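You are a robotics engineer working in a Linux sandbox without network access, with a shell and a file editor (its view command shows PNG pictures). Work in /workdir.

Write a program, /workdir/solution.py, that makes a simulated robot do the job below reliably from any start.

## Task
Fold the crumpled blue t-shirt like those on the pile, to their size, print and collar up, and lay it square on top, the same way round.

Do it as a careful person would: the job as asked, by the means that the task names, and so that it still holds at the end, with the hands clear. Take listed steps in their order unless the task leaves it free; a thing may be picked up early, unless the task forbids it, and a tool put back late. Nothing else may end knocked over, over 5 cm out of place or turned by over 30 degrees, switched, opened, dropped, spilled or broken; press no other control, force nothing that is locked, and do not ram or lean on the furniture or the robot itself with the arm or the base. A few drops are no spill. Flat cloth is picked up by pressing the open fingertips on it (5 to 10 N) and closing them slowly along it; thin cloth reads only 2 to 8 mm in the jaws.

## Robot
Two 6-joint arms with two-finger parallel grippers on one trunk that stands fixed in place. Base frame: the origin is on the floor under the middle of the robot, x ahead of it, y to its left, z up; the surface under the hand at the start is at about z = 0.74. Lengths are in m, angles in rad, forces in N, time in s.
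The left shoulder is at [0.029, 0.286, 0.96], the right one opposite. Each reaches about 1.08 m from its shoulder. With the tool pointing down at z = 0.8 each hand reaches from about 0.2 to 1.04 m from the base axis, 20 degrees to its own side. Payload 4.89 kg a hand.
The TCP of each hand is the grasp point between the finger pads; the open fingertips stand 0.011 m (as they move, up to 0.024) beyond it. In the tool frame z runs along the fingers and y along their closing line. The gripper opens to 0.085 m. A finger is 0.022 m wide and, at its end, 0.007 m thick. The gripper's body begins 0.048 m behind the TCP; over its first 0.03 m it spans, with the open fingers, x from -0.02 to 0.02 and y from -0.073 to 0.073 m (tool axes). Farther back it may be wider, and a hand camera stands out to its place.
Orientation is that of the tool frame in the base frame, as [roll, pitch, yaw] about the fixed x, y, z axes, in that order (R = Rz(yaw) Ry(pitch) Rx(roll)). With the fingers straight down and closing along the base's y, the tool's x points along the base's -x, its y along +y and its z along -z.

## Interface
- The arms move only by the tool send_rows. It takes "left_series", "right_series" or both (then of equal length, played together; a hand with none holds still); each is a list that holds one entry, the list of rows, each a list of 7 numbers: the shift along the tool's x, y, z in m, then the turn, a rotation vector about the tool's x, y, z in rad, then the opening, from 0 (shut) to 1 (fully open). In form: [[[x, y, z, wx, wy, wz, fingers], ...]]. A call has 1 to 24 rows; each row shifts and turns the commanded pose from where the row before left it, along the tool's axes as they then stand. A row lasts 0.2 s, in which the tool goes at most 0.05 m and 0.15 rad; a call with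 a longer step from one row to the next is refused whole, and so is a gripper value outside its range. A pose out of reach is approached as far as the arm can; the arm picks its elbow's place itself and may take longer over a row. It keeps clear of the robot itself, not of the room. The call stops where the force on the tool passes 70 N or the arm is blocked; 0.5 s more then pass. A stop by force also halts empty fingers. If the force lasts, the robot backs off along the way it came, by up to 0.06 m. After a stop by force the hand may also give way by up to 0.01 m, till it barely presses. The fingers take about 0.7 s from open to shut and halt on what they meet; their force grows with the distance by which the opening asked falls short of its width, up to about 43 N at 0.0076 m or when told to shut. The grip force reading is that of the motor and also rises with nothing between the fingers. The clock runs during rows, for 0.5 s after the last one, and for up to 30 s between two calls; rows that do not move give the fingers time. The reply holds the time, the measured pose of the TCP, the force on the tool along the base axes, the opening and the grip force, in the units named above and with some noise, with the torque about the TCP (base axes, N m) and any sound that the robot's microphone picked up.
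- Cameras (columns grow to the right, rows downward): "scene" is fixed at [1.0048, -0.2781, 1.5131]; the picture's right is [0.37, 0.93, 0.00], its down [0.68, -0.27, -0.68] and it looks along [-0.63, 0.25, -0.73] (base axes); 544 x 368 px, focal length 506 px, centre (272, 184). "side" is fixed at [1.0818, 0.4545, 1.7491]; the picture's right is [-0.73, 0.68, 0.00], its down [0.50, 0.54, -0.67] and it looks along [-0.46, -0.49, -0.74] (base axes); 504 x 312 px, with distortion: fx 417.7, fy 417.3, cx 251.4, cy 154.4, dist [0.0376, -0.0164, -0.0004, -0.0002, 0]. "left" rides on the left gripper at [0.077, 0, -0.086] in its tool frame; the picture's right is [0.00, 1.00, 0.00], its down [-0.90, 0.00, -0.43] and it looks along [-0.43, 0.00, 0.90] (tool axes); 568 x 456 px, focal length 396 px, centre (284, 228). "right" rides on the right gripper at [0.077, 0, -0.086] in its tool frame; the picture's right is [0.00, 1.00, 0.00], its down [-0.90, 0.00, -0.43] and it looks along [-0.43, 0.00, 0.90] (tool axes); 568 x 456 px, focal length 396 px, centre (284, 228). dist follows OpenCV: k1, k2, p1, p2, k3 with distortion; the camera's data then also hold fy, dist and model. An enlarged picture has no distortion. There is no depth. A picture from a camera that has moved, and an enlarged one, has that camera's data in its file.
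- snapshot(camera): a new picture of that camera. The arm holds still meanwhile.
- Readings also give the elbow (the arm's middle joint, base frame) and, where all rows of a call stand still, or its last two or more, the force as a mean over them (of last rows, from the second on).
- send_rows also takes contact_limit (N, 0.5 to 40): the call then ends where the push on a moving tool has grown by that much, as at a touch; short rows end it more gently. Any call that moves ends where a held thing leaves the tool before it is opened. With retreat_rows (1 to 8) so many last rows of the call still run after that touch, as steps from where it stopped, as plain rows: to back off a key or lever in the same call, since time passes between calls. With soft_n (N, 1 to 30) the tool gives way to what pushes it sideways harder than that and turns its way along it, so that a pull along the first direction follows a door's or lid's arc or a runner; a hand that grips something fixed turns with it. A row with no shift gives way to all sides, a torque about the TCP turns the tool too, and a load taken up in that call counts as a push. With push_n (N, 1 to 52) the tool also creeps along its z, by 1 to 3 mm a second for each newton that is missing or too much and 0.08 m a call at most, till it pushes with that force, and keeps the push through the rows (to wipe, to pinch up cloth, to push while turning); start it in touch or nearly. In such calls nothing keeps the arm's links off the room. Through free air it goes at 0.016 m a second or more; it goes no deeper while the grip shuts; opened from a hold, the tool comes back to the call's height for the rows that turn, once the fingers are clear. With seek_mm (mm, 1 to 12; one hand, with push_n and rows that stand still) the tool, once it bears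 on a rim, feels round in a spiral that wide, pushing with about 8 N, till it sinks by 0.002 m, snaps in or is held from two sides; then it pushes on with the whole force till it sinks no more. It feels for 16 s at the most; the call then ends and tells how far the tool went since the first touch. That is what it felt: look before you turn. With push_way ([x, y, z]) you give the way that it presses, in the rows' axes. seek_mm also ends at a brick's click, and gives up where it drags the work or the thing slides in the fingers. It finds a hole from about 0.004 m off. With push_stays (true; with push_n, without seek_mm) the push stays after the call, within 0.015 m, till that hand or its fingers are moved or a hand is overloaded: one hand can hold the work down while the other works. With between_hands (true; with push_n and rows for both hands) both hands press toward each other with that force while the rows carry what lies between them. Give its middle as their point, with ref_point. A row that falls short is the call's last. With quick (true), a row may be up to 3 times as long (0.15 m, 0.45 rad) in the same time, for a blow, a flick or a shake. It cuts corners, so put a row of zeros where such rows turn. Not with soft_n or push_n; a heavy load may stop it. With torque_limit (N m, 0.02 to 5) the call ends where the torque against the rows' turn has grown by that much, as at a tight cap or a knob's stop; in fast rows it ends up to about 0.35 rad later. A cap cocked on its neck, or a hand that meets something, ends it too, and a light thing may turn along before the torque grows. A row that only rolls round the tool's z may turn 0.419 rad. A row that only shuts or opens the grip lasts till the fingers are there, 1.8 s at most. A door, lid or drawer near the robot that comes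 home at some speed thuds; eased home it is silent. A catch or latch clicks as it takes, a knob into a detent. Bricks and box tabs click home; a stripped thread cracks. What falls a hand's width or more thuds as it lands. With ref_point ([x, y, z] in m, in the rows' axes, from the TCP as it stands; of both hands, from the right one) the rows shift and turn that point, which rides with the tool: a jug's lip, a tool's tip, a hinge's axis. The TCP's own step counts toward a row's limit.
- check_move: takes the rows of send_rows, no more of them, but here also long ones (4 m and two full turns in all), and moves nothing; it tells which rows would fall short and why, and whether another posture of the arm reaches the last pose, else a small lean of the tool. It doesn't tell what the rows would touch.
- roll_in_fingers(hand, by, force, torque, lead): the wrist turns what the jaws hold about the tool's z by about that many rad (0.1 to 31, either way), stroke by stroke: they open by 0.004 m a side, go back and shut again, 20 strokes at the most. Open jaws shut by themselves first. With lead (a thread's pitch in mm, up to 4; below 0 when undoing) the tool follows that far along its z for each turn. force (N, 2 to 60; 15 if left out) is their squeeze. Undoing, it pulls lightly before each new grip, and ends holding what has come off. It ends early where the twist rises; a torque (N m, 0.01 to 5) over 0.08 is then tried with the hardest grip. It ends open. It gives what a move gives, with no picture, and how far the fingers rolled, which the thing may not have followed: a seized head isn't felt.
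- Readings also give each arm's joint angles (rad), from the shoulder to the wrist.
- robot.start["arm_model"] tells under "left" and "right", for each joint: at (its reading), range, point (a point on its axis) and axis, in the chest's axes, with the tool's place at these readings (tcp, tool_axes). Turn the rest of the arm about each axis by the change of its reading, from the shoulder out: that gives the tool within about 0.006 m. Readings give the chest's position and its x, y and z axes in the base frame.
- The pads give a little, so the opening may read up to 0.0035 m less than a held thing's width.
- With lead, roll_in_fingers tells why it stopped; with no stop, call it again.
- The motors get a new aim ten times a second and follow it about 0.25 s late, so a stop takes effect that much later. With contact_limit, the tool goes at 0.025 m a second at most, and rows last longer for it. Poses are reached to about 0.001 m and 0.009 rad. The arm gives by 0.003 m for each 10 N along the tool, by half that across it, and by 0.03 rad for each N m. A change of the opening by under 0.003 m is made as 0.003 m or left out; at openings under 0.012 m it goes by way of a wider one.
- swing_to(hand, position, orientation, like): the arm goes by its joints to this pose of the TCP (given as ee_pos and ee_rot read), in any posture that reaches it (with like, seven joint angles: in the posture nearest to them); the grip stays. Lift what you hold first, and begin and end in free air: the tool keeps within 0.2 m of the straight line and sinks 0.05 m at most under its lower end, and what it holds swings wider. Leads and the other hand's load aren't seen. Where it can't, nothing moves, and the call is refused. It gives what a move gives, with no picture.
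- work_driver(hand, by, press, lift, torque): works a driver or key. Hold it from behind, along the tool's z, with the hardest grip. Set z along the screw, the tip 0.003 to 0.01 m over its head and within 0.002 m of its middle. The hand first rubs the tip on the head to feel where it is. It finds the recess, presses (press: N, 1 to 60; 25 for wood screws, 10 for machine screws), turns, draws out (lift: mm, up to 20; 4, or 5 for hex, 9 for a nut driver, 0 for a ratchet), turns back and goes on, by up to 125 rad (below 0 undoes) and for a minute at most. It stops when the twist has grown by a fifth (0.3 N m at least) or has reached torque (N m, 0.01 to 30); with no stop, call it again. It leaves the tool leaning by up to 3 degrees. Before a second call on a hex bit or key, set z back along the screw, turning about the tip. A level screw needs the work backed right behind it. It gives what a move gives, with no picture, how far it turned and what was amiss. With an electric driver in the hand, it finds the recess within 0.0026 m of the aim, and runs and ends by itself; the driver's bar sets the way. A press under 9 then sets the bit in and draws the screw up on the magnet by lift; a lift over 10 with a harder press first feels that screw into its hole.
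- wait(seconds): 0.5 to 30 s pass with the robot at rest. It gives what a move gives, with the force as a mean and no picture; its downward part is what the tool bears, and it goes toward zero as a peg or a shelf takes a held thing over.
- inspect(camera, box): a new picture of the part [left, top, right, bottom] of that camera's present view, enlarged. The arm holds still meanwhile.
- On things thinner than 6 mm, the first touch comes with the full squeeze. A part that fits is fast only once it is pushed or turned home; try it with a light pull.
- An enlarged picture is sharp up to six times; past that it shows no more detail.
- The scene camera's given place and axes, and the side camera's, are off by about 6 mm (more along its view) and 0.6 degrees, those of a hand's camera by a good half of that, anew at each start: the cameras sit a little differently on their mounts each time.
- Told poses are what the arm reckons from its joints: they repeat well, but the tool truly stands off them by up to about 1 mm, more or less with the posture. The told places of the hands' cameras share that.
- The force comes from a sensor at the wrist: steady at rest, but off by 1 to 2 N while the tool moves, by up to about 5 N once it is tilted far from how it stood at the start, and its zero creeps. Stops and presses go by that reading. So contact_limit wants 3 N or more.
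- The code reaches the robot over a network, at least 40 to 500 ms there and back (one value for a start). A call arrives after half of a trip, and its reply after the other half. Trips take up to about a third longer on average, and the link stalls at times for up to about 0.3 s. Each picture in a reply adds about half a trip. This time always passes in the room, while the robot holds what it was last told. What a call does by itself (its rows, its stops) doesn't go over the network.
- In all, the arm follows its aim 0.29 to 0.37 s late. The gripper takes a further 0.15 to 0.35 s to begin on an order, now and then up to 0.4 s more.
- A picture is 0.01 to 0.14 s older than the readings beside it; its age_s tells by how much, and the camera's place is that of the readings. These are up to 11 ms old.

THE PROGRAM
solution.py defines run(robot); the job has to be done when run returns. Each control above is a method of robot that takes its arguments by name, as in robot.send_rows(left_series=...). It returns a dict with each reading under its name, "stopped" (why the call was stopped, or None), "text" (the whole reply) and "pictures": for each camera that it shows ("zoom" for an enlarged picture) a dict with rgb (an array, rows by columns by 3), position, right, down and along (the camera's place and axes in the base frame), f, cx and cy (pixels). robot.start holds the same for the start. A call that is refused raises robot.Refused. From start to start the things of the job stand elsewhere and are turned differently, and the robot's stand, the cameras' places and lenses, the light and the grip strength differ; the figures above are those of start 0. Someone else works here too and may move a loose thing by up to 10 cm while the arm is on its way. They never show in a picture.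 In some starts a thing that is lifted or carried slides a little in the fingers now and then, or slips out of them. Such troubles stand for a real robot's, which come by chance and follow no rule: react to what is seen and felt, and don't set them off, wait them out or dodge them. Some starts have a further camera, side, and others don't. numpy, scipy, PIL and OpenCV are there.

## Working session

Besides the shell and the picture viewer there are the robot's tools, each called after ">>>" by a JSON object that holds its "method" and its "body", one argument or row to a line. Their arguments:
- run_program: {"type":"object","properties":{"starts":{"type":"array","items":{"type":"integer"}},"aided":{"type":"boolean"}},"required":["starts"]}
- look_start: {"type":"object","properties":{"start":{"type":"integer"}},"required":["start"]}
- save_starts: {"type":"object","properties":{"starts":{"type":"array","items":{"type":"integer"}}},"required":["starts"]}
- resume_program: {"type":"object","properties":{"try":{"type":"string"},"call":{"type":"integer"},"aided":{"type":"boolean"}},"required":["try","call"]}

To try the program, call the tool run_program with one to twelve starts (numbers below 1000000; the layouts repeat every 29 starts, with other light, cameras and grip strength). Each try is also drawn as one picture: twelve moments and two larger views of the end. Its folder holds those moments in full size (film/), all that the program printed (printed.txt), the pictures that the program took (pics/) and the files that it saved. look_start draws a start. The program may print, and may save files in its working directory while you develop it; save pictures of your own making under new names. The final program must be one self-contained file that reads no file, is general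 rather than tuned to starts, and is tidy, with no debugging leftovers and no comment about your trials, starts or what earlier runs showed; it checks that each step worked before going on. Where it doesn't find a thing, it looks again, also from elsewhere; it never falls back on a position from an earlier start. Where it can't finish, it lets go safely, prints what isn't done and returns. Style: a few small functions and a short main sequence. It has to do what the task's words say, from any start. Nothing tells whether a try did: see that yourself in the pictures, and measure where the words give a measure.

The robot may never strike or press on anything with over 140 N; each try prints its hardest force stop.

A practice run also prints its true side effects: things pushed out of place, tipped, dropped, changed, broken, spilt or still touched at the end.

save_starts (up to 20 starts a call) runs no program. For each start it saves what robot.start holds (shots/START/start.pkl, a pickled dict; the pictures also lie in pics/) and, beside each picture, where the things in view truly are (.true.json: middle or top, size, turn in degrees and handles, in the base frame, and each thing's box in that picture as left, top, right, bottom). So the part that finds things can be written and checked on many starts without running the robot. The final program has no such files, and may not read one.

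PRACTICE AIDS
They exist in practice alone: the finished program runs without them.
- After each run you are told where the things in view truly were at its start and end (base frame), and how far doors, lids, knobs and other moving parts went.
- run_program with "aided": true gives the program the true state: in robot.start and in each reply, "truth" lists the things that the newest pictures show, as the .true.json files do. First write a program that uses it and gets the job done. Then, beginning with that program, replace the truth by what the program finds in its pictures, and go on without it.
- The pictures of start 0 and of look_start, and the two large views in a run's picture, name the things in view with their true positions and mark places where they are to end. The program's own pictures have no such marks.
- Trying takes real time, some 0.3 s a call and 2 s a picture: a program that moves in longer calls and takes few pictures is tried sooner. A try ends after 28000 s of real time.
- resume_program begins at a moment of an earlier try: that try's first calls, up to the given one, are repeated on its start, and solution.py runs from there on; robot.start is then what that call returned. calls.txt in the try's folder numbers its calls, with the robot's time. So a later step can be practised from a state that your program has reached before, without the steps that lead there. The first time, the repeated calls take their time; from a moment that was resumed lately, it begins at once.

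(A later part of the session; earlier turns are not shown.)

View /workdir/view/a.png

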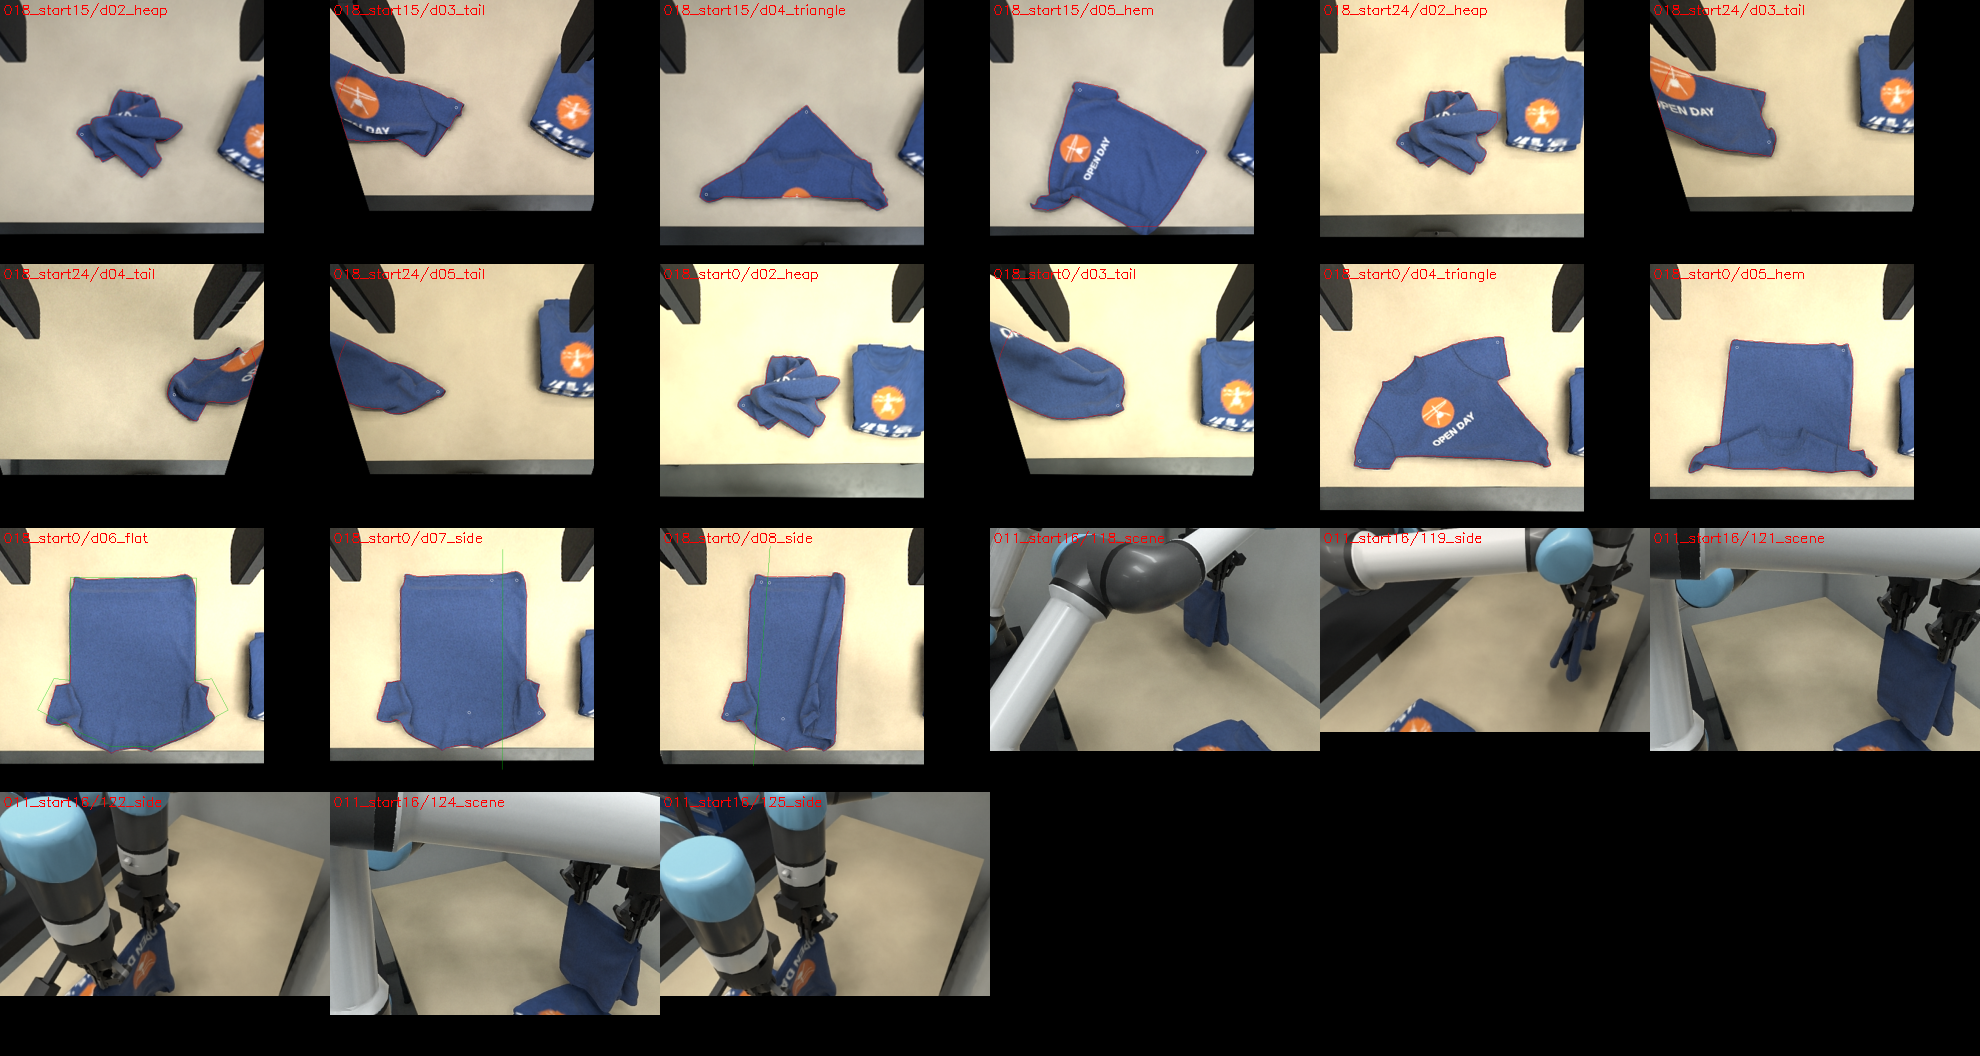

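```bash
cd /workdir && cat src/main.py
```

```text
"""Fold the crumpled t-shirt like those on the pile and lay it on top of them."""
from collections import namedtuple

import cv2
import numpy as np
from scipy.spatial.transform import Rotation

HANDS = ("left", "right")
OTHER = {"left": "right", "right": "left"}
SIDE = {"left": 1, "right": -1}
TABLE = 0.74
OPEN = 0.085    # the fingers' widest gap
TIP = 0.024     # from the TCP to the shut fingertips
CELL = 0.002    # of the maps seen from above
GRID = np.stack(np.meshgrid(np.arange(0.1, 1.4, CELL), np.arange(-1.1, 1.1, CELL), indexing="ij"), -1)

# Half the outline of a flat t-shirt about its middle: toward the hem, toward the side.
HALF_SHIRT = np.array([(-0.23, 0.06), (-0.19, 0.15), (-0.13, 0.26), (-0.045, 0.215),
                       (-0.05, 0.172), (0.09, 0.172), (0.23, 0.172)])
SHIRT = np.vstack([HALF_SHIRT, HALF_SHIRT[::-1] * (1, -1)])

Aim = namedtuple("Aim", "xy z yaw gap", defaults=(None, None))
View = namedtuple("View", "cloth logo table")
Pile = namedtuple("Pile", "frame length width top logo")
Desk = namedtuple("Desk", "top pile site")


class Setback(Exception):
    """A step did not work."""


class Missed(Setback):
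    """The fingers shut on nothing."""


def require(condition, trouble):
    if not condition:
        raise Setback(trouble)


def norm(vector):
    return np.linalg.norm(vector, axis=-1)


class Frame:
    """An origin on the table with an axis u, and v to the left of it."""

    def __init__(self, origin, axis):
        self.origin, self.u = np.asarray(origin, float), axis / norm(axis)
        self.v = np.array([-self.u[1], self.u[0]])
        self.yaw = np.arctan2(self.u[1], self.u[0])

    def at(self, along, across):
        return self.origin + np.multiply.outer(along, self.u) + np.multiply.outer(across, self.v)

    def local(self, points):
        return (points - self.origin) @ self.u, (points - self.origin) @ self.v


# ---------------------------------------------------------------- moving

class Arms:
    """Moves the fingertips of both hands; a tool points down and leans outward only to reach."""

    def __init__(self, robot):
        self.robot, self.state = robot, robot.start
        chest = np.array(robot.start["chest position"])
        self.shoulder = {h: chest + robot.start["arm_model"][h]["point"][0] for h in HANDS}
        self.gap = {h: OPEN for h in HANDS}

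    def reach(self, hand, xy):
        return norm(xy - self.shoulder[hand][:2])

    def pose(self, hand):
        return np.array(self.state[hand + "_ee_pos"]), Rotation.from_euler("xyz", self.state[hand + "_ee_rot"])

    def place(self, hand):
        """Where the fingertips are."""
        position, turn = self.pose(hand)
        fingers = turn.apply([0, 0, 1])
        tip = position + TIP * fingers - [0, 0, 0.011 * norm(fingers[:2])]
        _, _, z, w = (turn * Rotation.from_rotvec([0, np.pi, 0])).as_quat()
        return Aim(tip[:2], tip[2], 2 * np.arctan(z / w), self.gap[hand])

    def holds(self, hand):
        return self.gap[hand] == 0 and self.state[hand + "_finger_gap"] > 0.001

    def tool_pose(self, hand, xy, z, yaw):
        """The pose that puts the fingertips there, with the least lean that the arm needs for it."""
        out = (xy - self.shoulder[hand][:2]) / self.reach(hand, xy)
        lean = np.linspace(0, 1.1, 221)
        wrist = np.hypot(np.sqrt(max(self.reach(hand, xy) ** 2 - 0.127 ** 2, 0)) - 0.267 * np.sin(lean) - 0.1 * np.cos(lean),
                         z - self.shoulder[hand][2] + 0.267 * np.cos(lean) - 0.1 * np.sin(lean))
        lean = lean[np.argmin(np.maximum(wrist, 0.8))]
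        turn = Rotation.from_rotvec([lean * out[1], -lean * out[0], 0]) * Rotation.from_euler("yz", [np.pi, yaw])
        return np.array([*xy, z + 0.011 * np.sin(lean)]) - turn.apply([0, 0, TIP]), turn

    def path(self, hands, stops, speed):
        """Poses and gaps of the hands, about a row apart, on straight lines through the stops."""
        here = {h: np.hstack(self.place(h)) for h in hands}
        path = [{h: (*self.pose(h), self.gap[h]) for h in hands}]
        for stop in stops:
            there = dict(here)
            for h, (xy, z, yaw, gap) in stop.items():
                out = xy - self.shoulder[h][:2]
                there[h] = np.array([*xy, z, np.arctan2(out[1], out[0]) if yaw is None else yaw,
                                     here[h][4] if gap is None else gap])
            count = max(max(norm(there[h][:3] - here[h][:3]) / (0.2 * speed), abs(there[h][3] - here[h][3]) / 0.13)
                        for h in hands)
            for share in np.linspace(0, 1, int(count) + 2)[1:]:
                between = {h: here[h] + share * (there[h] - here[h]) for h in hands}
                path.append({h: (*self.tool_pose(h, p[:2], p[2], p[3]), p[4]) for h, p in between.items()})
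            here = there
        return path

    def move(self, *stops, speed=0.22, rest=0):
        """Goes through the stops (hand: Aim), then stands still for so many rows."""
        hands = [h for h in HANDS if any(h in stop for stop in stops)]
        held = [h for h in hands if self.holds(h)]
        path = self.path(hands, stops, speed)
        rows = [row for a, b in zip(path, path[1:] + path[-1:] * rest) for row in rows_between(a, b)]
        rows += rows[-1:] * (rest - 1)
        for first in range(0, len(rows), 24):
            part = rows[first:first + 24]
            self.send({h: [row[h][0] for row in part] for h in hands})
            for h in hands:
                require(h not in held or self.holds(h), f"the cloth slipped out of the {h} hand")
                require(norm(self.pose(h)[0] - part[-1][h][1]) < 0.025, f"the {h} hand fell short")

    def grip(self, hands, gap, rest=0, **options):
        self.send({h: [[0] * 6 + [self.gap[h] / OPEN]] * rest + [[0] * 6 + [gap / OPEN]] for h in hands}, **options)

    def send(self, rows, **options):
        try:
            self.state = self.robot.send_rows(**{h + "_series": [r] for h, r in rows.items()}, **options)
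        except self.robot.Refused as refusal:
            raise Setback(str(refusal))
        self.gap.update({h: r[-1][6] * OPEN for h, r in rows.items()})
        require(not self.state["stopped"], self.state["stopped"])

    def travel(self, *stops):
        """As move, but low hands first go straight up."""
        low = {h: self.place(h) for h in stops[0] if self.place(h).z < TABLE + 0.09}
        rise = [{h: p._replace(z=p.z + 0.08) for h, p in low.items()}] if low else []
        self.move(*rise, *stops)


def rows_between(start, end):
    """Rows (hand: the row and the position it leads to) that keep within a row's limits."""
    shift = {h: end[h][0] - start[h][0] for h in start}
    turn = {h: (start[h][1].inv() * end[h][1]).as_rotvec() for h in start}
    count = 1 + int(max(max(norm(shift[h]) / 0.0495, norm(turn[h]) / 0.148) for h in start))
    for i in range(count):
        row = {}
        for h, (position, rotation, _) in start.items():
            axes = rotation * Rotation.from_rotvec(turn[h] * i / count)
            numbers = [*axes.inv().apply(shift[h] / count), *turn[h] / count, np.clip(end[h][2] / OPEN, 0, 1)]
            row[h] = [float(n) for n in numbers], position + shift[h] * (i + 1) / count
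        yield row


# ---------------------------------------------------------------- seeing

def see(picture, height=TABLE + 0.004):
    """Maps of what the picture shows, taken to lie at that height. Colours count against the table's."""
    rgb = cv2.GaussianBlur(picture["rgb"].astype(np.float32), (0, 0), 0.8) + 4
    warmth = np.log(rgb[..., 0] / rgb[..., 2])
    warmth -= np.percentile(warmth[(rgb.max(2) > 40) & (warmth < 0.75)], 85)
    light = rgb[..., 2] / np.median(rgb[..., 2][abs(warmth) < 0.05])
    ray = np.dstack([GRID, np.full(GRID.shape[:2], height)]) - picture["position"]
    depth = np.maximum(ray @ picture["along"], 1e-3)
    column = (picture["cx"] + picture["f"] * (ray @ picture["right"]) / depth).astype(np.float32)
    row = (picture["cy"] + picture["f"] * (ray @ picture["down"]) / depth).astype(np.float32)
    warmth, light = (cv2.remap(image, column, row, cv2.INTER_LINEAR) for image in (warmth, light))
    DEV['ortho'] = cv2.remap(picture["rgb"], column, row, cv2.INTER_LINEAR)  #dev
    blue = morph((warmth < -0.55) & (light > 0.2), cv2.MORPH_OPEN, 0.002)
    white = (warmth < -0.2) & (light > 0.85) & morph(blue, cv2.MORPH_DILATE, 0.016)
    logo = morph((warmth > 0.4) & (light > 0.1), cv2.MORPH_CLOSE, 0.012)
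    table = morph((abs(warmth) < 0.11) & (light > 0.4), cv2.MORPH_OPEN, 0.02)
    return View(morph(blue | white | logo, cv2.MORPH_CLOSE, 0.004), logo, table)


def morph(mask, operation, radius):
    size = 2 * round(radius / CELL) + 1
    return cv2.morphologyEx(mask.astype(np.uint8), operation, cv2.getStructuringElement(cv2.MORPH_ELLIPSE, (size, size))) > 0


def outlines(mask):
    """The outlines of a map's patches, largest first."""
    found, _ = cv2.findContours(mask.astype(np.uint8), cv2.RETR_EXTERNAL, cv2.CHAIN_APPROX_NONE)
    return sorted((GRID[c[:, 0, 1], c[:, 0, 0]] for c in found), key=area, reverse=True)


def area(outline):
    return cv2.contourArea(outline.astype(np.float32))


def cells(points):
    return np.round((points - GRID[0, 0]) / CELL).astype(np.int32)


def filled(outline):
    return cv2.fillPoly(np.zeros(GRID.shape[:2], np.uint8), [cells(outline)[:, ::-1]], 1) > 0


def box(points, toward):
    """The least rectangle round the points: its frame, with u as near that direction as may be, length and width."""
    middle, _, angle = cv2.minAreaRect(points.astype(np.float32))
    angles = np.radians(angle + 90 * np.arange(4))
    axes = np.column_stack([np.cos(angles), np.sin(angles)])
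    frame = Frame(middle, axes[np.argmax(axes @ toward)])
    return frame, *np.ptp(frame.local(points), axis=1)


def covered(pile, margin):
    along, across = pile.frame.local(GRID)
    return (abs(along) < pile.length / 2 + margin) & (abs(across) < pile.width / 2 + margin)


def find_packets(view, top):
    """Folded shirts in view. The logo lies nearer the fold than the collar, so u points to the collar."""
    patches = outlines(morph(filled_all(view.cloth), cv2.MORPH_OPEN, 0.04))
    for logo in outlines(view.logo):
        middle, radius = cv2.minEnclosingCircle(logo.astype(np.float32))
        if radius < 0.03 or area(logo) < 0.65 * np.pi * radius ** 2:
            continue
        middle = GRID[filled(logo)].mean(0)
        for patch in patches:
            frame, length, width = box(patch, GRID[filled(patch)].mean(0) - middle)
            if filled(patch)[tuple(cells(middle))] and max(length, width) < 0.33 and area(patch) > 0.75 * length * width:
                yield Pile(frame, length, width, top, middle)


def filled_all(mask):
    return np.any([filled(outline) for outline in outlines(mask)[:4]] + [mask], axis=0)


def picture_of(arms, hand, xy, z=1.27, yaw=0.0):
    """A picture of that spot from above, with the other hand out of the way."""
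    back = (0.36 * (z + 0.11 - TABLE) - 0.077) * np.array([np.cos(yaw), np.sin(yaw)])
    stop = {hand: Aim(xy - back, z, yaw, OPEN)}
    for other in HANDS:
        if other != hand and not arms.holds(other):
            stop[other] = Aim(np.array([0.45, SIDE[other] * max(0.3, SIDE[other] * xy[1] + 0.38)]), 1.05)
    arms.travel(stop)
    return arms.robot.snapshot(camera=hand)["pictures"][hand]


def nearer(arms, xy):
    return min(HANDS, key=lambda hand: arms.reach(hand, xy))


def measure_pile(arms, pile):
    """Two pictures from above give the pile's height, then its outline at that height."""
    hand = nearer(arms, pile.frame.origin)
    pictures, logos = [], []
    for across in (0.06, -0.06):
        pictures.append(picture_of(arms, hand, pile.frame.at(0, across), 1.12, pile.frame.yaw))
        found = packet_near(pictures[-1], pile)
        logos.append(found.logo)
    slopes = [(p["position"][:2] - logo) / (p["position"][2] - pile.top) for p, logo in zip(pictures, logos)]
    parallax = slopes[0] - slopes[1]
    pile = pile._replace(top=pile.top + (logos[1] - logos[0]) @ parallax / (parallax @ parallax))
    a, b = (packet_near(picture, pile) for picture in pictures)
    pile = Pile(Frame((a.frame.origin + b.frame.origin) / 2, a.frame.u + b.frame.u),
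                (a.length + b.length) / 2, (a.width + b.width) / 2, pile.top, (a.logo + b.logo) / 2)
    note('pile', pile.frame.origin, np.degrees(pile.frame.yaw), pile.length, pile.width, pile.top, pile.frame.local(pile.logo))  #dev
    show('pile', pile.frame.origin, [corners_of(*pile[:3])], half=0.2)  #dev
    return pile


def packet_near(picture, pile):
    found = [p for p in find_packets(see(picture, pile.top), pile.top) if norm(p.frame.origin - pile.frame.origin) < 0.16]
    require(found, "the pile is not where it was")
    return found[0]


def survey(arms):
    """Finds the table, the pile and the loose shirt, and plans where to work."""
    table, cloth, piles = (np.zeros(GRID.shape[:2], bool),) * 2 + ([],)
    for x, y in ((0.42, 0.3), (0.3, 0.25), (0.55, 0.2), (0.45, 0.45)):
        arms.travel({h: Aim(np.array([x, SIDE[h] * y]), 1.34, 0.0, OPEN) for h in HANDS})
        for hand in HANDS:
            picture = arms.robot.snapshot(camera=hand)["pictures"][hand]
            view = see(picture)
            for patch in outlines(view.table)[:1]:
                table = table | filled(patch)
            cloth = cloth | view.cloth
            piles += find_packets(see(picture, TABLE + 0.04), TABLE + 0.04)
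        if piles:
            top = filled(cv2.convexHull(GRID[table].astype(np.float32))[:, 0])
            pile = max(piles, key=lambda p: min(p.length, p.width))
            loose = outlines(cloth & top & ~covered(pile, 0.05))
            if loose and area(loose[0]) > 0.01:
                pile = measure_pile(arms, pile)
                return Desk(top, pile, plan_site(arms, top, pile)), loose[0].mean(0)
    raise Setback("the shirt and the pile were not both found")


def plan_site(arms, top, pile):
    """Where the flat shirt lies clear of the pile and the table's edge, with the least stretch of the arms."""
    room = cv2.distanceTransform(np.pad(top & ~covered(pile, 0.02), 1).astype(np.uint8), cv2.DIST_L2, 5)[1:-1, 1:-1] * CELL
    edges = box(GRID[top], np.array([1, 0]))[0]
    spots = GRID[230:-150:5, 150:-150:5].reshape(-1, 2)
    shirt = edges.at(*np.vstack([SHIRT, SHIRT / 2, SHIRT * (1, 0)]).T) - edges.origin
    under = cells(spots[:, None] + shirt).clip(0, np.array(room.shape) - 1)
    spots = spots[room[under[..., 0], under[..., 1]].min(1) > 0.025]
    require(len(spots), "there is no room to spread the shirt")
    strain = [arms.reach(h, spots + edges.at(along, SIDE[h] * across) - edges.origin)
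              for h in HANDS for along, across in ((0.21, 0.085), (-0.11, -0.24))]
    site = Frame(spots[np.argmin(np.max(strain, 0))], edges.u)
    note('site', site.origin, np.degrees(site.yaw), np.max(strain, 0).min())  #dev
    return site


def find_shirt(arms, desk, xy=None):
    """The outline of the shirt near that spot, and whether its print shows."""
    xy = desk.site.origin if xy is None else xy
    for _ in range(3):
        view = see(picture_of(arms, nearer(arms, xy), xy, yaw=desk.site.yaw))
        patches = outlines(view.cloth & desk.top & ~covered(desk.pile, 0.012))
        require(patches and area(patches[0]) > 0.01, "the shirt is not in view")
        middle = (patches[0].min(0) + patches[0].max(0)) / 2
        if norm(middle - xy) < 0.15:
            break
        xy = middle
    return patches[0], (view.logo & filled(patches[0])).sum() * CELL ** 2 > 0.002


def corner(outline, direction, inset=0.02):
    """A point that far inside the outline's farthest point in that direction."""
    tip = outline[np.argmax(outline @ direction)]
    inward = GRID[filled(outline) & (norm(GRID - tip) < 0.05)].mean(0) - tip
    return tip + inset * inward / norm(inward)


# ---------------------------------------------------------------- handling cloth

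def pinch(arms, picks, gap=0.04, yaw=None, floor=TABLE):
    """Presses the open fingertips on the cloth (hand: point) and shuts them along it."""
    arms.travel({h: Aim(xy, floor + 0.07, yaw, gap) for h, xy in picks.items()},
                {h: Aim(xy, floor + 0.008, yaw) for h, xy in picks.items()})
    arms.grip(picks, 0, rest=3, push_n=7)
    if not all(arms.holds(h) for h in picks):
        arms.grip(picks, gap)
        raise Missed("the fingers missed the cloth")


def retried(step):
    """After a miss, the step begins again with a fresh look."""
    def again(*args):
        for _ in range(2):
            try:
                return step(*args)
            except Missed as miss:
                print(miss)
        return step(*args)
    return again


def abreast(site, along, span, z):
    return {h: Aim(site.at(along, SIDE[h] * span / 2), z) for h in HANDS}


def stretch(arms, site, along, z, span, step):
    """Lifts the cloth and parts the hands till it is taut between them; gives that span."""
    arms.travel(abreast(site, along, span, z))
    slack = np.inf
    while True:
        arms.move(abreast(site, along, span, z), rest=2)
        pull = np.subtract(arms.state["right_mean force"], arms.state["left_mean force"])[:2] @ site.v
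        slack = min(slack, pull)
        note('stretch', span, pull)  #dev
        if pull > slack + 2.5:
            return span
        span += step
        require(span < 0.65, "the shirt does not come taut")


def lay(arms, site, start, end, span, hang):
    """Brushes the hanging cloth down on the table between those places along the site, and lets go."""
    way = np.sign(end - start)
    arms.move(abreast(site, start, span, TABLE + hang + 0.03),
              abreast(site, start + 0.05 * way, span, TABLE + hang - 0.05),
              abreast(site, end - 0.08 * way, span, TABLE + 0.06),
              abreast(site, end, span - 0.008, TABLE + 0.015))
    arms.grip(HANDS, 0.04)


def fold_over(arms, moves, height):
    """Carries the pinched points (hand: from, to) over in half circles, and lets go."""
    stops = [{h: Aim((a + b) / 2 + (a - b) / 2 * np.cos(np.pi * share),
                     TABLE + height * share + 0.42 * norm(a - b) * np.sin(np.pi * share))
              for h, (a, b) in moves.items()} for share in np.linspace(0, 1, 9)[1:]]
    arms.move(*stops, speed=0.16)
    arms.grip(moves, 0.03)


# ---------------------------------------------------------------- spreading

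@retried
def pick_tip(arms, desk, xy, toward):
    """Pinches the heap's most outstanding tip, or its farthest in that direction; gives the hand."""
    outline, _ = find_shirt(arms, desk, xy)
    outward = outline - GRID[filled(outline)].mean(0)
    if toward is None:
        toward = outward[np.argmax(norm(outward) - covered(desk.pile, 0.05)[tuple(cells(outline).T)])]
    tip = corner(outline, toward, 0.015)
    show('heap', outline.mean(0), [outline], [tip])  #dev
    hand = "left" if arms.reach("left", tip) < 0.95 else "right"
    pinch(arms, {hand: tip})
    return hand


def trail(arms, site, hand):
    """Lets the shirt hang from the hand, then draws it out so that its lowest corner lies on the table."""
    foot = site.at(-0.08, -SIDE[hand] * 0.1)
    arms.move({hand: arms.place(hand)._replace(z=max(arms.place(hand).z, TABLE + 0.25))},
              {hand: Aim(foot, TABLE + 0.6)}, rest=2)
    arms.move({hand: Aim(foot + 0.03 * SIDE[hand] * site.v, TABLE + 0.53)},
              {hand: Aim(site.at(-0.03, SIDE[hand] * 0.25), TABLE + 0.3)})
    return foot


@retried
def pick_tail(arms, desk, hand, foot):
    """Pinches the end of the trail with that hand; gives its distance from the other hand."""
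    held = arms.place(OTHER[hand])
    view = see(picture_of(arms, hand, foot + 0.05 * SIDE[hand] * desk.site.v, 1.12))
    patches = outlines(view.cloth & desk.top & ~covered(desk.pile, 0.012) & (norm(GRID - foot) < 0.35))
    require(patches, "the shirt's lowest corner is not in view")
    tip = corner(patches[0], foot - held.xy, 0.018)
    show('tail', foot, [patches[0]], [tip])  #dev
    pinch(arms, {hand: tip})
    return np.hypot(norm(tip - held.xy), held.z - TABLE)


def lay_diagonal(arms, desk, hand):
    """The lowest corner of a shirt hung by a corner is the opposite one: a cuff and a hem corner."""
    for _ in range(3):
        foot = trail(arms, desk.site, hand)
        span = pick_tail(arms, desk, OTHER[hand], foot)
        span = stretch(arms, desk.site, 0.05, TABLE + 0.36, span - 0.02, 0.024)
        if span > 0.5:
            return lay(arms, desk.site, 0.15, -0.18, span - 0.02, 0.33)
        arms.move(abreast(desk.site, 0.05, 0.25, TABLE + 0.3))
        arms.grip([hand], 0.04)
        arms.move({hand: Aim(desk.site.at(-0.1, SIDE[hand] * 0.4), TABLE + 0.3)})
        hand = OTHER[hand]
    raise Setback("no two opposite corners were found")


@retried
def lay_by_sleeves(arms, desk):
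    """The triangle's peak is one cuff, and the end of its base farther from the peak is the other."""
    site = desk.site
    outline, _ = find_shirt(arms, desk, site.at(-0.03, 0))
    ends = [corner(outline, side * site.v - 0.5 * site.u, 0.018) for side in (1, -1)]
    peak = corner(outline, site.u, 0.018)
    cuffs = sorted([peak, max(ends, key=lambda end: norm(end - peak))], key=lambda p: -p @ site.v)
    show('triangle', site.origin, [outline], cuffs)  #dev
    note('cuffs', norm(cuffs[0] - cuffs[1]), (peak - np.mean(ends, 0)) @ site.u)  #dev
    require(norm(cuffs[0] - cuffs[1]) > 0.33, "the second sleeve does not show")
    pinch(arms, dict(zip(HANDS, cuffs)))
    span = stretch(arms, site, 0.1, TABLE + 0.4, 0.41, 0.024)
    lay(arms, site, 0.22, -0.19, span - 0.02, 0.36)


@retried
def lay_by_hem(arms, desk):
    site = desk.site
    outline, _ = find_shirt(arms, desk)
    hem = {h: corner(outline, site.u + 0.8 * SIDE[h] * site.v, 0.022) for h in HANDS}
    show('hem', site.origin, [outline], hem.values())  #dev
    note('hem', norm(hem["left"] - hem["right"]))  #dev
    require(0.24 < norm(hem["left"] - hem["right"]) < 0.36, "the hem does not show")
    pinch(arms, hem)
    span = stretch(arms, site, -0.15, TABLE + 0.5, 0.295, 0.012)
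    lay(arms, site, max(-0.33, 0.28 - site.origin[0]), 0.2, span - 0.01, 0.45)


def flat_frame(outline, site):
    """The middle of the flat shirt with u toward its hem, from the body's two sides and its ends."""
    body = outline[site.local(outline)[0] > site.local(outline)[0].max() - 0.24]
    frame = box(body, site.u)[0]
    lines = [edge_line(outline, frame, side, -0.1, 0.08) for side in (1, -1)]
    frame = Frame((lines[0].origin + lines[1].origin) / 2, lines[0].u + lines[1].u)
    along, across = frame.local(outline)
    hem = np.median(along[(abs(across) < 0.12) & (along > 0)])
    note('flat', norm(lines[0].origin - lines[1].origin), hem - along.min(), np.degrees(lines[0].yaw), np.degrees(lines[1].yaw))  #dev
    return Frame(frame.at(hem - 0.23, 0), frame.u)


def edge_line(outline, frame, side, start, end):
    """The straight line through that side of the outline between two places along the frame."""
    along, across = frame.local(outline)
    edge = (along > start) & (along < end) & (side * across > 0)
    require(edge.sum() > 20, "the shirt has no straight side")
    slope, offset = np.polyfit(along[edge], across[edge], 1)
    return Frame(frame.at(0, offset), frame.u + slope * frame.v)


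def misfit(outline, frame):
    """Areas: of the body that the outline lacks, and of the outline beyond a flat shirt's."""
    cloth, shirt = filled(outline), filled(frame.at(*SHIRT.T))
    body = morph(shirt, cv2.MORPH_ERODE, 0.012) & (abs(frame.local(GRID)[1]) < 0.155)
    return (body & ~cloth).sum() * CELL ** 2, (cloth & ~morph(shirt, cv2.MORPH_DILATE, 0.03)).sum() * CELL ** 2


def spread(arms, desk, xy):
    """Lays the shirt flat and face down, with its collar toward the robot; gives its outline."""
    toward = None
    for _ in range(2):
        lay_diagonal(arms, desk, pick_tip(arms, desk, xy, toward))
        lay_by_sleeves(arms, desk)
        for _ in range(3):
            lay_by_hem(arms, desk)
            outline, face_up = find_shirt(arms, desk)
            frame = flat_frame(outline, desk.site)
            lacking, beyond = misfit(outline, frame)
            note('misfit', lacking * 1e4, beyond * 1e4, face_up)  #dev
            show('flat', desk.site.origin, [outline, frame.at(*SHIRT.T)])  #dev
            if face_up:
                break
            if lacking < 0.001 and beyond < 0.001:
                return outline, frame
        require(face_up, "the shirt does not lie flat")
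        xy, toward = None, -desk.site.v
    raise Setback("the shirt keeps landing face up")


# ---------------------------------------------------------------- folding

def fold_side(arms, outline, crease, side):
    """Turns the side of the shirt and its sleeve in over the crease."""
    out = side * crease.v
    picks = [corner(outline, crease.u + 0.8 * out, 0.022), corner(outline, out - 0.3 * crease.u, 0.018)]
    hands = min(HANDS, HANDS[::-1], key=lambda pair: max(map(arms.reach, pair, picks)))
    moves = {h: (xy, xy - 2 * ((xy - crease.origin) @ out - 0.005) * out) for h, xy in zip(hands, picks)}
    show('side', outline.mean(0), [outline, crease.at(np.array([-0.3, 0.3]), np.zeros(2))], [p for m in moves.values() for p in m])  #dev
    pinch(arms, dict(zip(hands, picks)), 0.035)
    fold_over(arms, moves, 0.016)


def fold_sides(arms, desk, outline, frame):
    width = desk.pile.width + 0.004
    fold_side(arms, outline, Frame(frame.at(0, -width / 2), frame.u), -1)
    outline, _ = find_shirt(arms, desk, frame.origin)
    edge = edge_line(outline, frame, -1, -0.17, 0.19)
    note('edge', frame.local(edge.origin), np.degrees(edge.yaw - frame.yaw))  #dev
    fold_side(arms, outline, Frame(edge.at(0, width), edge.u), 1)


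@retried
def fold_in_half(arms, desk):
    """Lays the hem on the collar."""
    outline, _ = find_shirt(arms, desk)
    strip, length, width = box(outline, desk.site.u)
    note('strip', length, width, area(outline) / length / width)  #dev
    moves = {h: (strip.at(length / 2 - 0.02, SIDE[h] * (width / 2 - 0.024)),
                 strip.at(0.025 - length / 2, SIDE[h] * (width / 2 - 0.024))) for h in HANDS}
    show('strip', strip.origin, [corners_of(strip, length, width)], [p for m in moves.values() for p in m])  #dev
    pinch(arms, {h: m[0] for h, m in moves.items()}, 0.03)
    fold_over(arms, moves, 0.025)
    return strip.at(-length / 4, 0)


@retried
def stack(arms, desk, xy):
    """Lifts the packet by its fold and brushes it down on the pile, which turns it face up."""
    pile = measure_pile(arms, desk.pile)
    hand = nearer(arms, pile.frame.origin)
    view = see(picture_of(arms, hand, xy, 1.12), TABLE + 0.012)
    patches = outlines(view.cloth & desk.top & ~covered(pile, 0.012))
    require(patches, "the folded shirt is not in view")
    packet, length, width = box(patches[0], desk.site.u)
    note('packet', length, width, area(patches[0]) / length / width)  #dev
    fold = packet.at(length / 2 - 0.005, 0)
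    show('packet', packet.origin, [corners_of(packet, length, width)], [fold], half=0.2)  #dev
    turn = -SIDE[hand] * np.pi / 2
    pinch(arms, {hand: fold}, 0.06, packet.yaw + turn)
    yaw = pile.frame.yaw + turn
    arms.move({hand: Aim(fold - 0.05 * packet.u, TABLE + 0.13, packet.yaw + turn)},
              {hand: Aim(fold - 0.14 * packet.u, pile.top + length + 0.03, packet.yaw + turn)},
              {hand: Aim(pile.frame.at(0.14, 0), pile.top + length + 0.03, yaw)}, speed=0.16, rest=2)
    arms.move(*({hand: Aim(pile.frame.at(along, 0), pile.top + height, yaw)} for along, height in
                ((0.12, length - 0.01), (0.03, length - 0.07), (-0.07, 0.08), (0.013 - pile.length / 2, 0.02))), speed=0.12)
    arms.grip([hand], 0.045)
    view = see(picture_of(arms, hand, pile.frame.origin, 1.12, pile.frame.yaw), pile.top + 0.015)
    show('final', pile.frame.origin, [corners_of(*pile[:3])], [pile.logo], half=0.2)  #dev


def let_go(arms):
    """Puts down whatever the hands hold."""
    holding = [h for h in HANDS if arms.holds(h)]
    if holding:
        arms.move({h: arms.place(h)._replace(z=min(arms.place(h).z, TABLE + 0.12)) for h in holding})
    arms.grip(HANDS, 0.04)


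def run(robot):
    robot = Spy(robot)  #dev
    arms = Arms(robot)
    try:
        desk, xy = survey(arms)
        fold_sides(arms, desk, *spread(arms, desk, xy))
        stack(arms, desk, fold_in_half(arms, desk))
    except Setback as setback:
        print("not done:", setback)
        note('SETBACK', str(setback))  #dev
        let_go(arms)
```

```bash
cd /workdir && ls; ls tools src runs | head -150; cat tools/dev.py tools/build.py tools/nt.py tools/lg.py tools/cat.py
```

```text
pics
runs
shots
solution.py
src
start0
tools
view
runs:
002_start1
004_start0
005_start1
005_start14
005_start17
005_start19
005_start2
005_start21
005_start22
005_start25
005_start27
005_start3
005_start6
005_start9
006_start0
006_start11
006_start12
006_start15
006_start20
006_start24
007_start0
007_start11
007_start13
007_start16
007_start18
007_start24
008_start16
009_start13
010_start16
011_start16
012_start16
013_start16
014_start16
015_start10
015_start11
015_start12
015_start13
015_start15
015_start16
015_start18
015_start20
015_start4
015_start5
015_start7
015_start8
016_start0
016_start23
016_start24
016_start26
016_start28
017_start16
018_start0
018_start15
018_start16
018_start24
018_start26
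018_start27

src:
main.py
x_check.py

tools:
build.py
cat.py
dev.py
grid.py
kin.py
lg.py
lib0.py
lib1.py
mont.py
nt.py
ortho.py
plan.py
reach.py
t1.py
t2.py
t3.py
tables.pkl
tables.py
import time as _time, pickle as _pickle
class Spy:
    """development wrapper: logs every call (and the truth when aided) to log.txt"""
    def __init__(s, robot):
        s._r=robot; s.start=robot.start; s.Refused=robot.Refused; s.f=open('log.txt','a'); s.n=0; s.truth=None; s.t0=_time.time()
        s._truth(robot.start)
    def _truth(s,r):
        for th in r.get('truth') or []:
            if th['name']=='blue t-shirt':
                s.truth=th; s.log('      truth own',th['own_corners'],'neck',th['neck'],'open',th['lies_open'],'top',th['top_z'],{k:v for k,v in th.items() if k not in('name','centre','corners','top_z','own_corners','lies_open','neck','box')})
    def log(s,*a): print(*a,file=s.f,flush=True)
    def __getattr__(s,name):
        fn=getattr(s._r,name)
        def call(**kw):
            t=_time.time(); r=fn(**kw); s.n+=1
            opt={k:v for k,v in kw.items() if not k.endswith('series')}
            hs=[h for h in('left','right') if h+'_series' in kw or kw.get('hand')==h]
            txt=' | '.join(f"{h[0].upper()} {r[h+'_ee_pos']} F{r[h+'_contact_force']} gap {r[h+'_finger_gap']} {r[h+'_grip_force']}" for h in hs if h+'_ee_pos' in r)
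            n=[len(kw[h+'_series'][0]) for h in hs if h+'_series' in kw]
            s.log(f"#{s.n} t={r.get('t')} real={_time.time()-t:.0f}/{_time.time()-s.t0:.0f} {name} {n[:1] or ''} {opt or ''} {'STOP:'+str(r['stopped']) if r.get('stopped') else ''} {txt}")
            extra=[l for l in r.get('text','').split('\n') if l and not l.startswith(('t:','left_','right_','chest','left joints','right joints'))]
            if extra: s.log('      note',' / '.join(extra)[:400])
            s._truth(r)
            return r
        return call
DEV={'n':0,'log':None}
def note(*a):
    with open('log.txt','a') as f: print('>>',*[np.round(x,3).tolist() if isinstance(x,(float,np.floating,np.ndarray,tuple,list)) else x for x in a],file=f)
def show(name,mid,lines=(),points=(),half=0.36):
    im=np.clip(DEV['ortho']*1.3,0,255).astype(np.uint8);k=1 if half>0.4 else 2
    im=cv2.resize(im,None,fx=k,fy=k,interpolation=cv2.INTER_CUBIC)
    px=lambda p:np.round(((np.asarray(p)-GRID[0,0])/CELL+0.5)*k-0.5).astype(np.int32)[...,::-1]
    for l,c in zip(lines,[(255,0,0),(0,200,0),(255,255,0),(255,0,255)]*3): cv2.polylines(im,[np.ascontiguousarray(px(l))],True,c,1)
    for p in points: cv2.circle(im,tuple(int(v) for v in px(p)),4,(255,255,255),1)
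    c,r=px(mid);h=int(half/CELL*k);im=np.pad(im,((h,h),(h,h),(0,0)))[r:r+2*h,c:c+2*h][::-1,::-1]
    DEV['n']+=1;cv2.imwrite('d%02d_%s.png'%(DEV['n'],name),im[:,:,::-1])
def corners_of(F,l,w): return F.at(np.array([1,1,-1,-1])*l/2,np.array([1,-1,-1,1])*w/2)
import sys,re
src=open('/workdir/src/main.py').read()
if 'final' in sys.argv:
    src=''.join(l for l in src.splitlines(True) if '#dev' not in l)
else:
    src+='\n'+open('/workdir/tools/dev.py').read()
    for f in sys.argv[1:]: src+='\n'+open(f).read()
open('/workdir/solution.py','w').write(src)
compile(src,'solution.py','exec')
import sys,glob,re
for d in sorted(glob.glob('runs/'+sys.argv[1]+'*')):
    print('==',d);last='';st=[]
    for l in open(d+'/log.txt'):
        if l.startswith('#'):
            last=l.split()[0]+' '+l.split()[1]
            if 'STOP' in l: print('  ',l[:250].strip())
        elif l.startswith('>> stretch'): st.append('%s:%s'%tuple(l.split()[2:4]))
        elif l.startswith('>>') or ('note' in l and ('short' in l or 'reach' in l or 'sound' in l or 'heard' in l)):
            if st: print('     stretch',' '.join(st[-5:]),'n=%d'%len(st));st=[]
            print('  ',last,l.strip().replace(', ',',')[:300])
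    if st: print('     stretch',' '.join(st[-5:]),'n=%d'%len(st))
import sys,re
L=open(sys.argv[1]+'/log.txt').read().split('\n')
tr='-t' in sys.argv
lo=int(sys.argv[2]) if len(sys.argv)>2 and sys.argv[2].isdigit() else 0
hi=int(sys.argv[3]) if len(sys.argv)>3 and sys.argv[3].isdigit() else 9999
skip=False;n=0
for l in L:
    if l.startswith('#'):
        n=int(l[1:].split()[0]); skip='snapshot' in l or 'check_move' in l or 'inspect' in l
    elif not l.startswith('      '): skip=False
    if skip or not lo<=n<=hi: continue
    if 'truth own' in l and not tr: continue
    l=re.sub(r'(\d\.\d{3})\d',r'\1',l).replace(', ',',').replace('send_rows','').replace('      ',' ').replace('  ',' ')
    print(l[:300])
import sys,numpy as np,cv2
out=sys.argv[1];cols=int(sys.argv[2]);W=int(sys.argv[3]);fs=sys.argv[4:]
ims=[]
for f in fs:
    im=cv2.imread(f)
    H=int(W*0.8)
    s=min(W/im.shape[1],H/im.shape[0]);im=cv2.resize(im,None,fx=s,fy=s,interpolation=cv2.INTER_AREA if s<1 else cv2.INTER_CUBIC)
    c=np.zeros((H,W,3),np.uint8);c[:im.shape[0],:im.shape[1]]=im[:H,:W]
    cv2.putText(c,'/'.join(f.replace('pics/','').split('/')[-2:])[:-4],(3,14),0,0.45,(0,0,255),1);ims.append(c)
while len(ims)%cols: ims.append(np.zeros_like(ims[0]))
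cv2.imwrite(out,np.vstack([np.hstack(ims[i:i+cols]) for i in range(0,len(ims),cols)]))
```

```bash
cd /workdir && python tools/nt.py 018; ls runs/018_start16 runs/018_start16/pics | head -80; python tools/cat.py view/a.png 4 450 runs/018_start16/d*.png
```

```text
== runs/018_start0
   #7 t=None >> pile [0.599,-0.322] -2.786 0.237 0.207 0.769 [-0.034,0.009]
   #7 t=None >> site [0.66,0.09] -0.0 0.915
     stretch 0.439:-0.15 0.463:0.14 0.487:1.36 0.511:1.41 0.535:4.67 n=5
   #27 t=None >> cuffs 0.496 0.324
     stretch 0.41:-0.28 0.434:-0.77 0.458:0.06 0.482:0.73 0.506:3.21 n=5
   #39 t=None >> hem 0.29
     stretch 0.295:5.24 0.307:10.26 n=2
   #48 t=None >> flat 0.342 0.478 -0.366 0.057
   #48 t=None >> misfit 0.0 0.0 False
   #54 t=None >> edge [-0.0,-0.084] -4.231
   #55 t=123.3 note left hand out of reach,approached as far as the arm can: row 15 (row 15: the arm would meet the other arm; short by 0.006 m and 0.0 rad)
   #55 t=123.3 >> SETBACK the left hand fell short
== runs/018_start15
   #7 t=None >> pile [0.545,-0.238] -28.301 0.235 0.208 0.776 [-0.034,0.007]
   #7 t=None >> site [0.56,0.17] 0.0 0.917
     stretch 0.43:0.75 0.454:0.95 0.478:1.33 0.502:3.67 n=4
   #26 t=None >> cuffs 0.354 0.235
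     stretch 0.41:20.38 0.434:35.1 n=2
   #35 t=None >> hem 0.362
   #35 t=None >> SETBACK the hem does not show
== runs/018_start16
   #7 t=None >> pile [0.52,-0.34] -1.95 0.236 0.204 0.777 [-0.034,0.009]
   #7 t=None >> site [0.56,0.07] -0.0 0.828
     stretch 0.449:1.02 0.473:1.85 0.497:1.53 0.521:2.35 0.545:4.23 n=16
   #58 t=None >> cuffs 0.489 0.292
     stretch 0.41:0.48 0.434:1.87 0.458:1.38 0.482:2.24 0.506:5.24 n=5
   #70 t=None >> hem 0.297
     stretch 0.295:3.55 0.307:7.83 n=2
   #79 t=None >> flat 0.341 0.482 0.339 -0.435
   #79 t=None >> misfit 0.0 0.0 False
   #85 t=None >> edge [0.0,-0.091] -1.852
   #91 t=None >> strip 0.495 0.204 0.89
   #99 t=None >> pile [0.522,-0.34] -1.59 0.238 0.205 0.776 [-0.035,0.009]
   #101 t=None >> packet 0.246 0.222 0.836
== runs/018_start24
   #7 t=None >> pile [0.587,-0.323] -1.101 0.237 0.205 0.786 [-0.034,0.008]
   #7 t=None >> site [0.56,0.08] 0.0 0.837
     stretch 0.396:0.71 0.42:1.16 0.444:1.3 0.468:1.65 0.492:4.1 n=12
   #53 t=123.4 >> SETBACK no two opposite corners were found
== runs/018_start26
   #7 t=None >> pile [0.724,-0.422] -19.145 0.236 0.209 0.768 [-0.034,0.006]
   #7 t=None >> site [0.76,0.03] 0.455 0.982
   #12 t=23.4 note left hand out of reach,approached as far as the arm can: row 13 (row 13: the arm would meet the other arm; short by 0.025 m and 0.052 rad)
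   #12 t=23.4 >> SETBACK the left hand fell short
   #13 t=24.5 note left hand out of reach,approached as far as the arm can: row 1 (row 1: the arm would meet the other arm; short by 0.038 m and 0.087 rad)
== runs/018_start27
   #7 t=None >> pile [0.679,-0.605] 18.435 0.234 0.209 0.777 [-0.034,0.006]
   #7 t=None >> site [0.61,0.0] -0.0 0.831
     stretch 0.434:0.53 0.458:1.36 0.482:2.65 0.506:4.69 n=4
   #26 t=None >> cuffs 0.457 0.247
     stretch 0.41:0.5 0.434:1.28 0.458:2.83 0.482:7.09 n=4
   #37 t=None >> hem 0.295
     stretch 0.295:5.39 0.307:10.23 n=2
   #46 t=None >> flat 0.334 0.472 -0.465 -0.208
   #46 t=None >> misfit 1.48 0.0 False
   #52 t=None >> edge [-0.0,-0.092] -1.1
   #58 t=None >> strip 0.476 0.219 0.898
   #66 t=None >> pile [0.68,-0.606] 18.63 0.235 0.208 0.775 [-0.034,0.006]
   #68 t=None >> packet 0.214 0.262 0.847
runs/018_start16:
calls.txt
d01_pile.png
d02_heap.png
d03_tail.png
d04_tail.png
d05_tail.png
d06_triangle.png
d07_hem.png
d08_flat.png
d09_side.png
d10_side.png
d11_strip.png
d12_pile.png
d13_packet.png
d14_final.png
film
film.png
log.txt
pics
printed.txt
solution.py

runs/018_start16/pics:
000_left.json
000_left.png
000_right.json
000_right.png
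000_scene.json
000_scene.png
000_side.json
000_side.png
002_left.json
002_left.png
003_right.json
003_right.png
006_right.json
006_right.png
008_right.json
008_right.png
010_right.json
010_right.png
018_right.json
018_right.png
037_left.json
037_left.png
059_right.json
059_right.png
076_left.json
076_left.png
091_left.json
091_left.png
103_left.json
103_left.png
110_left.json
110_left.png
118_left.json
118_left.png
125_right.json
125_right.png
128_right.json
128_right.png
130_right.json
130_right.png
139_right.json
139_right.png
```

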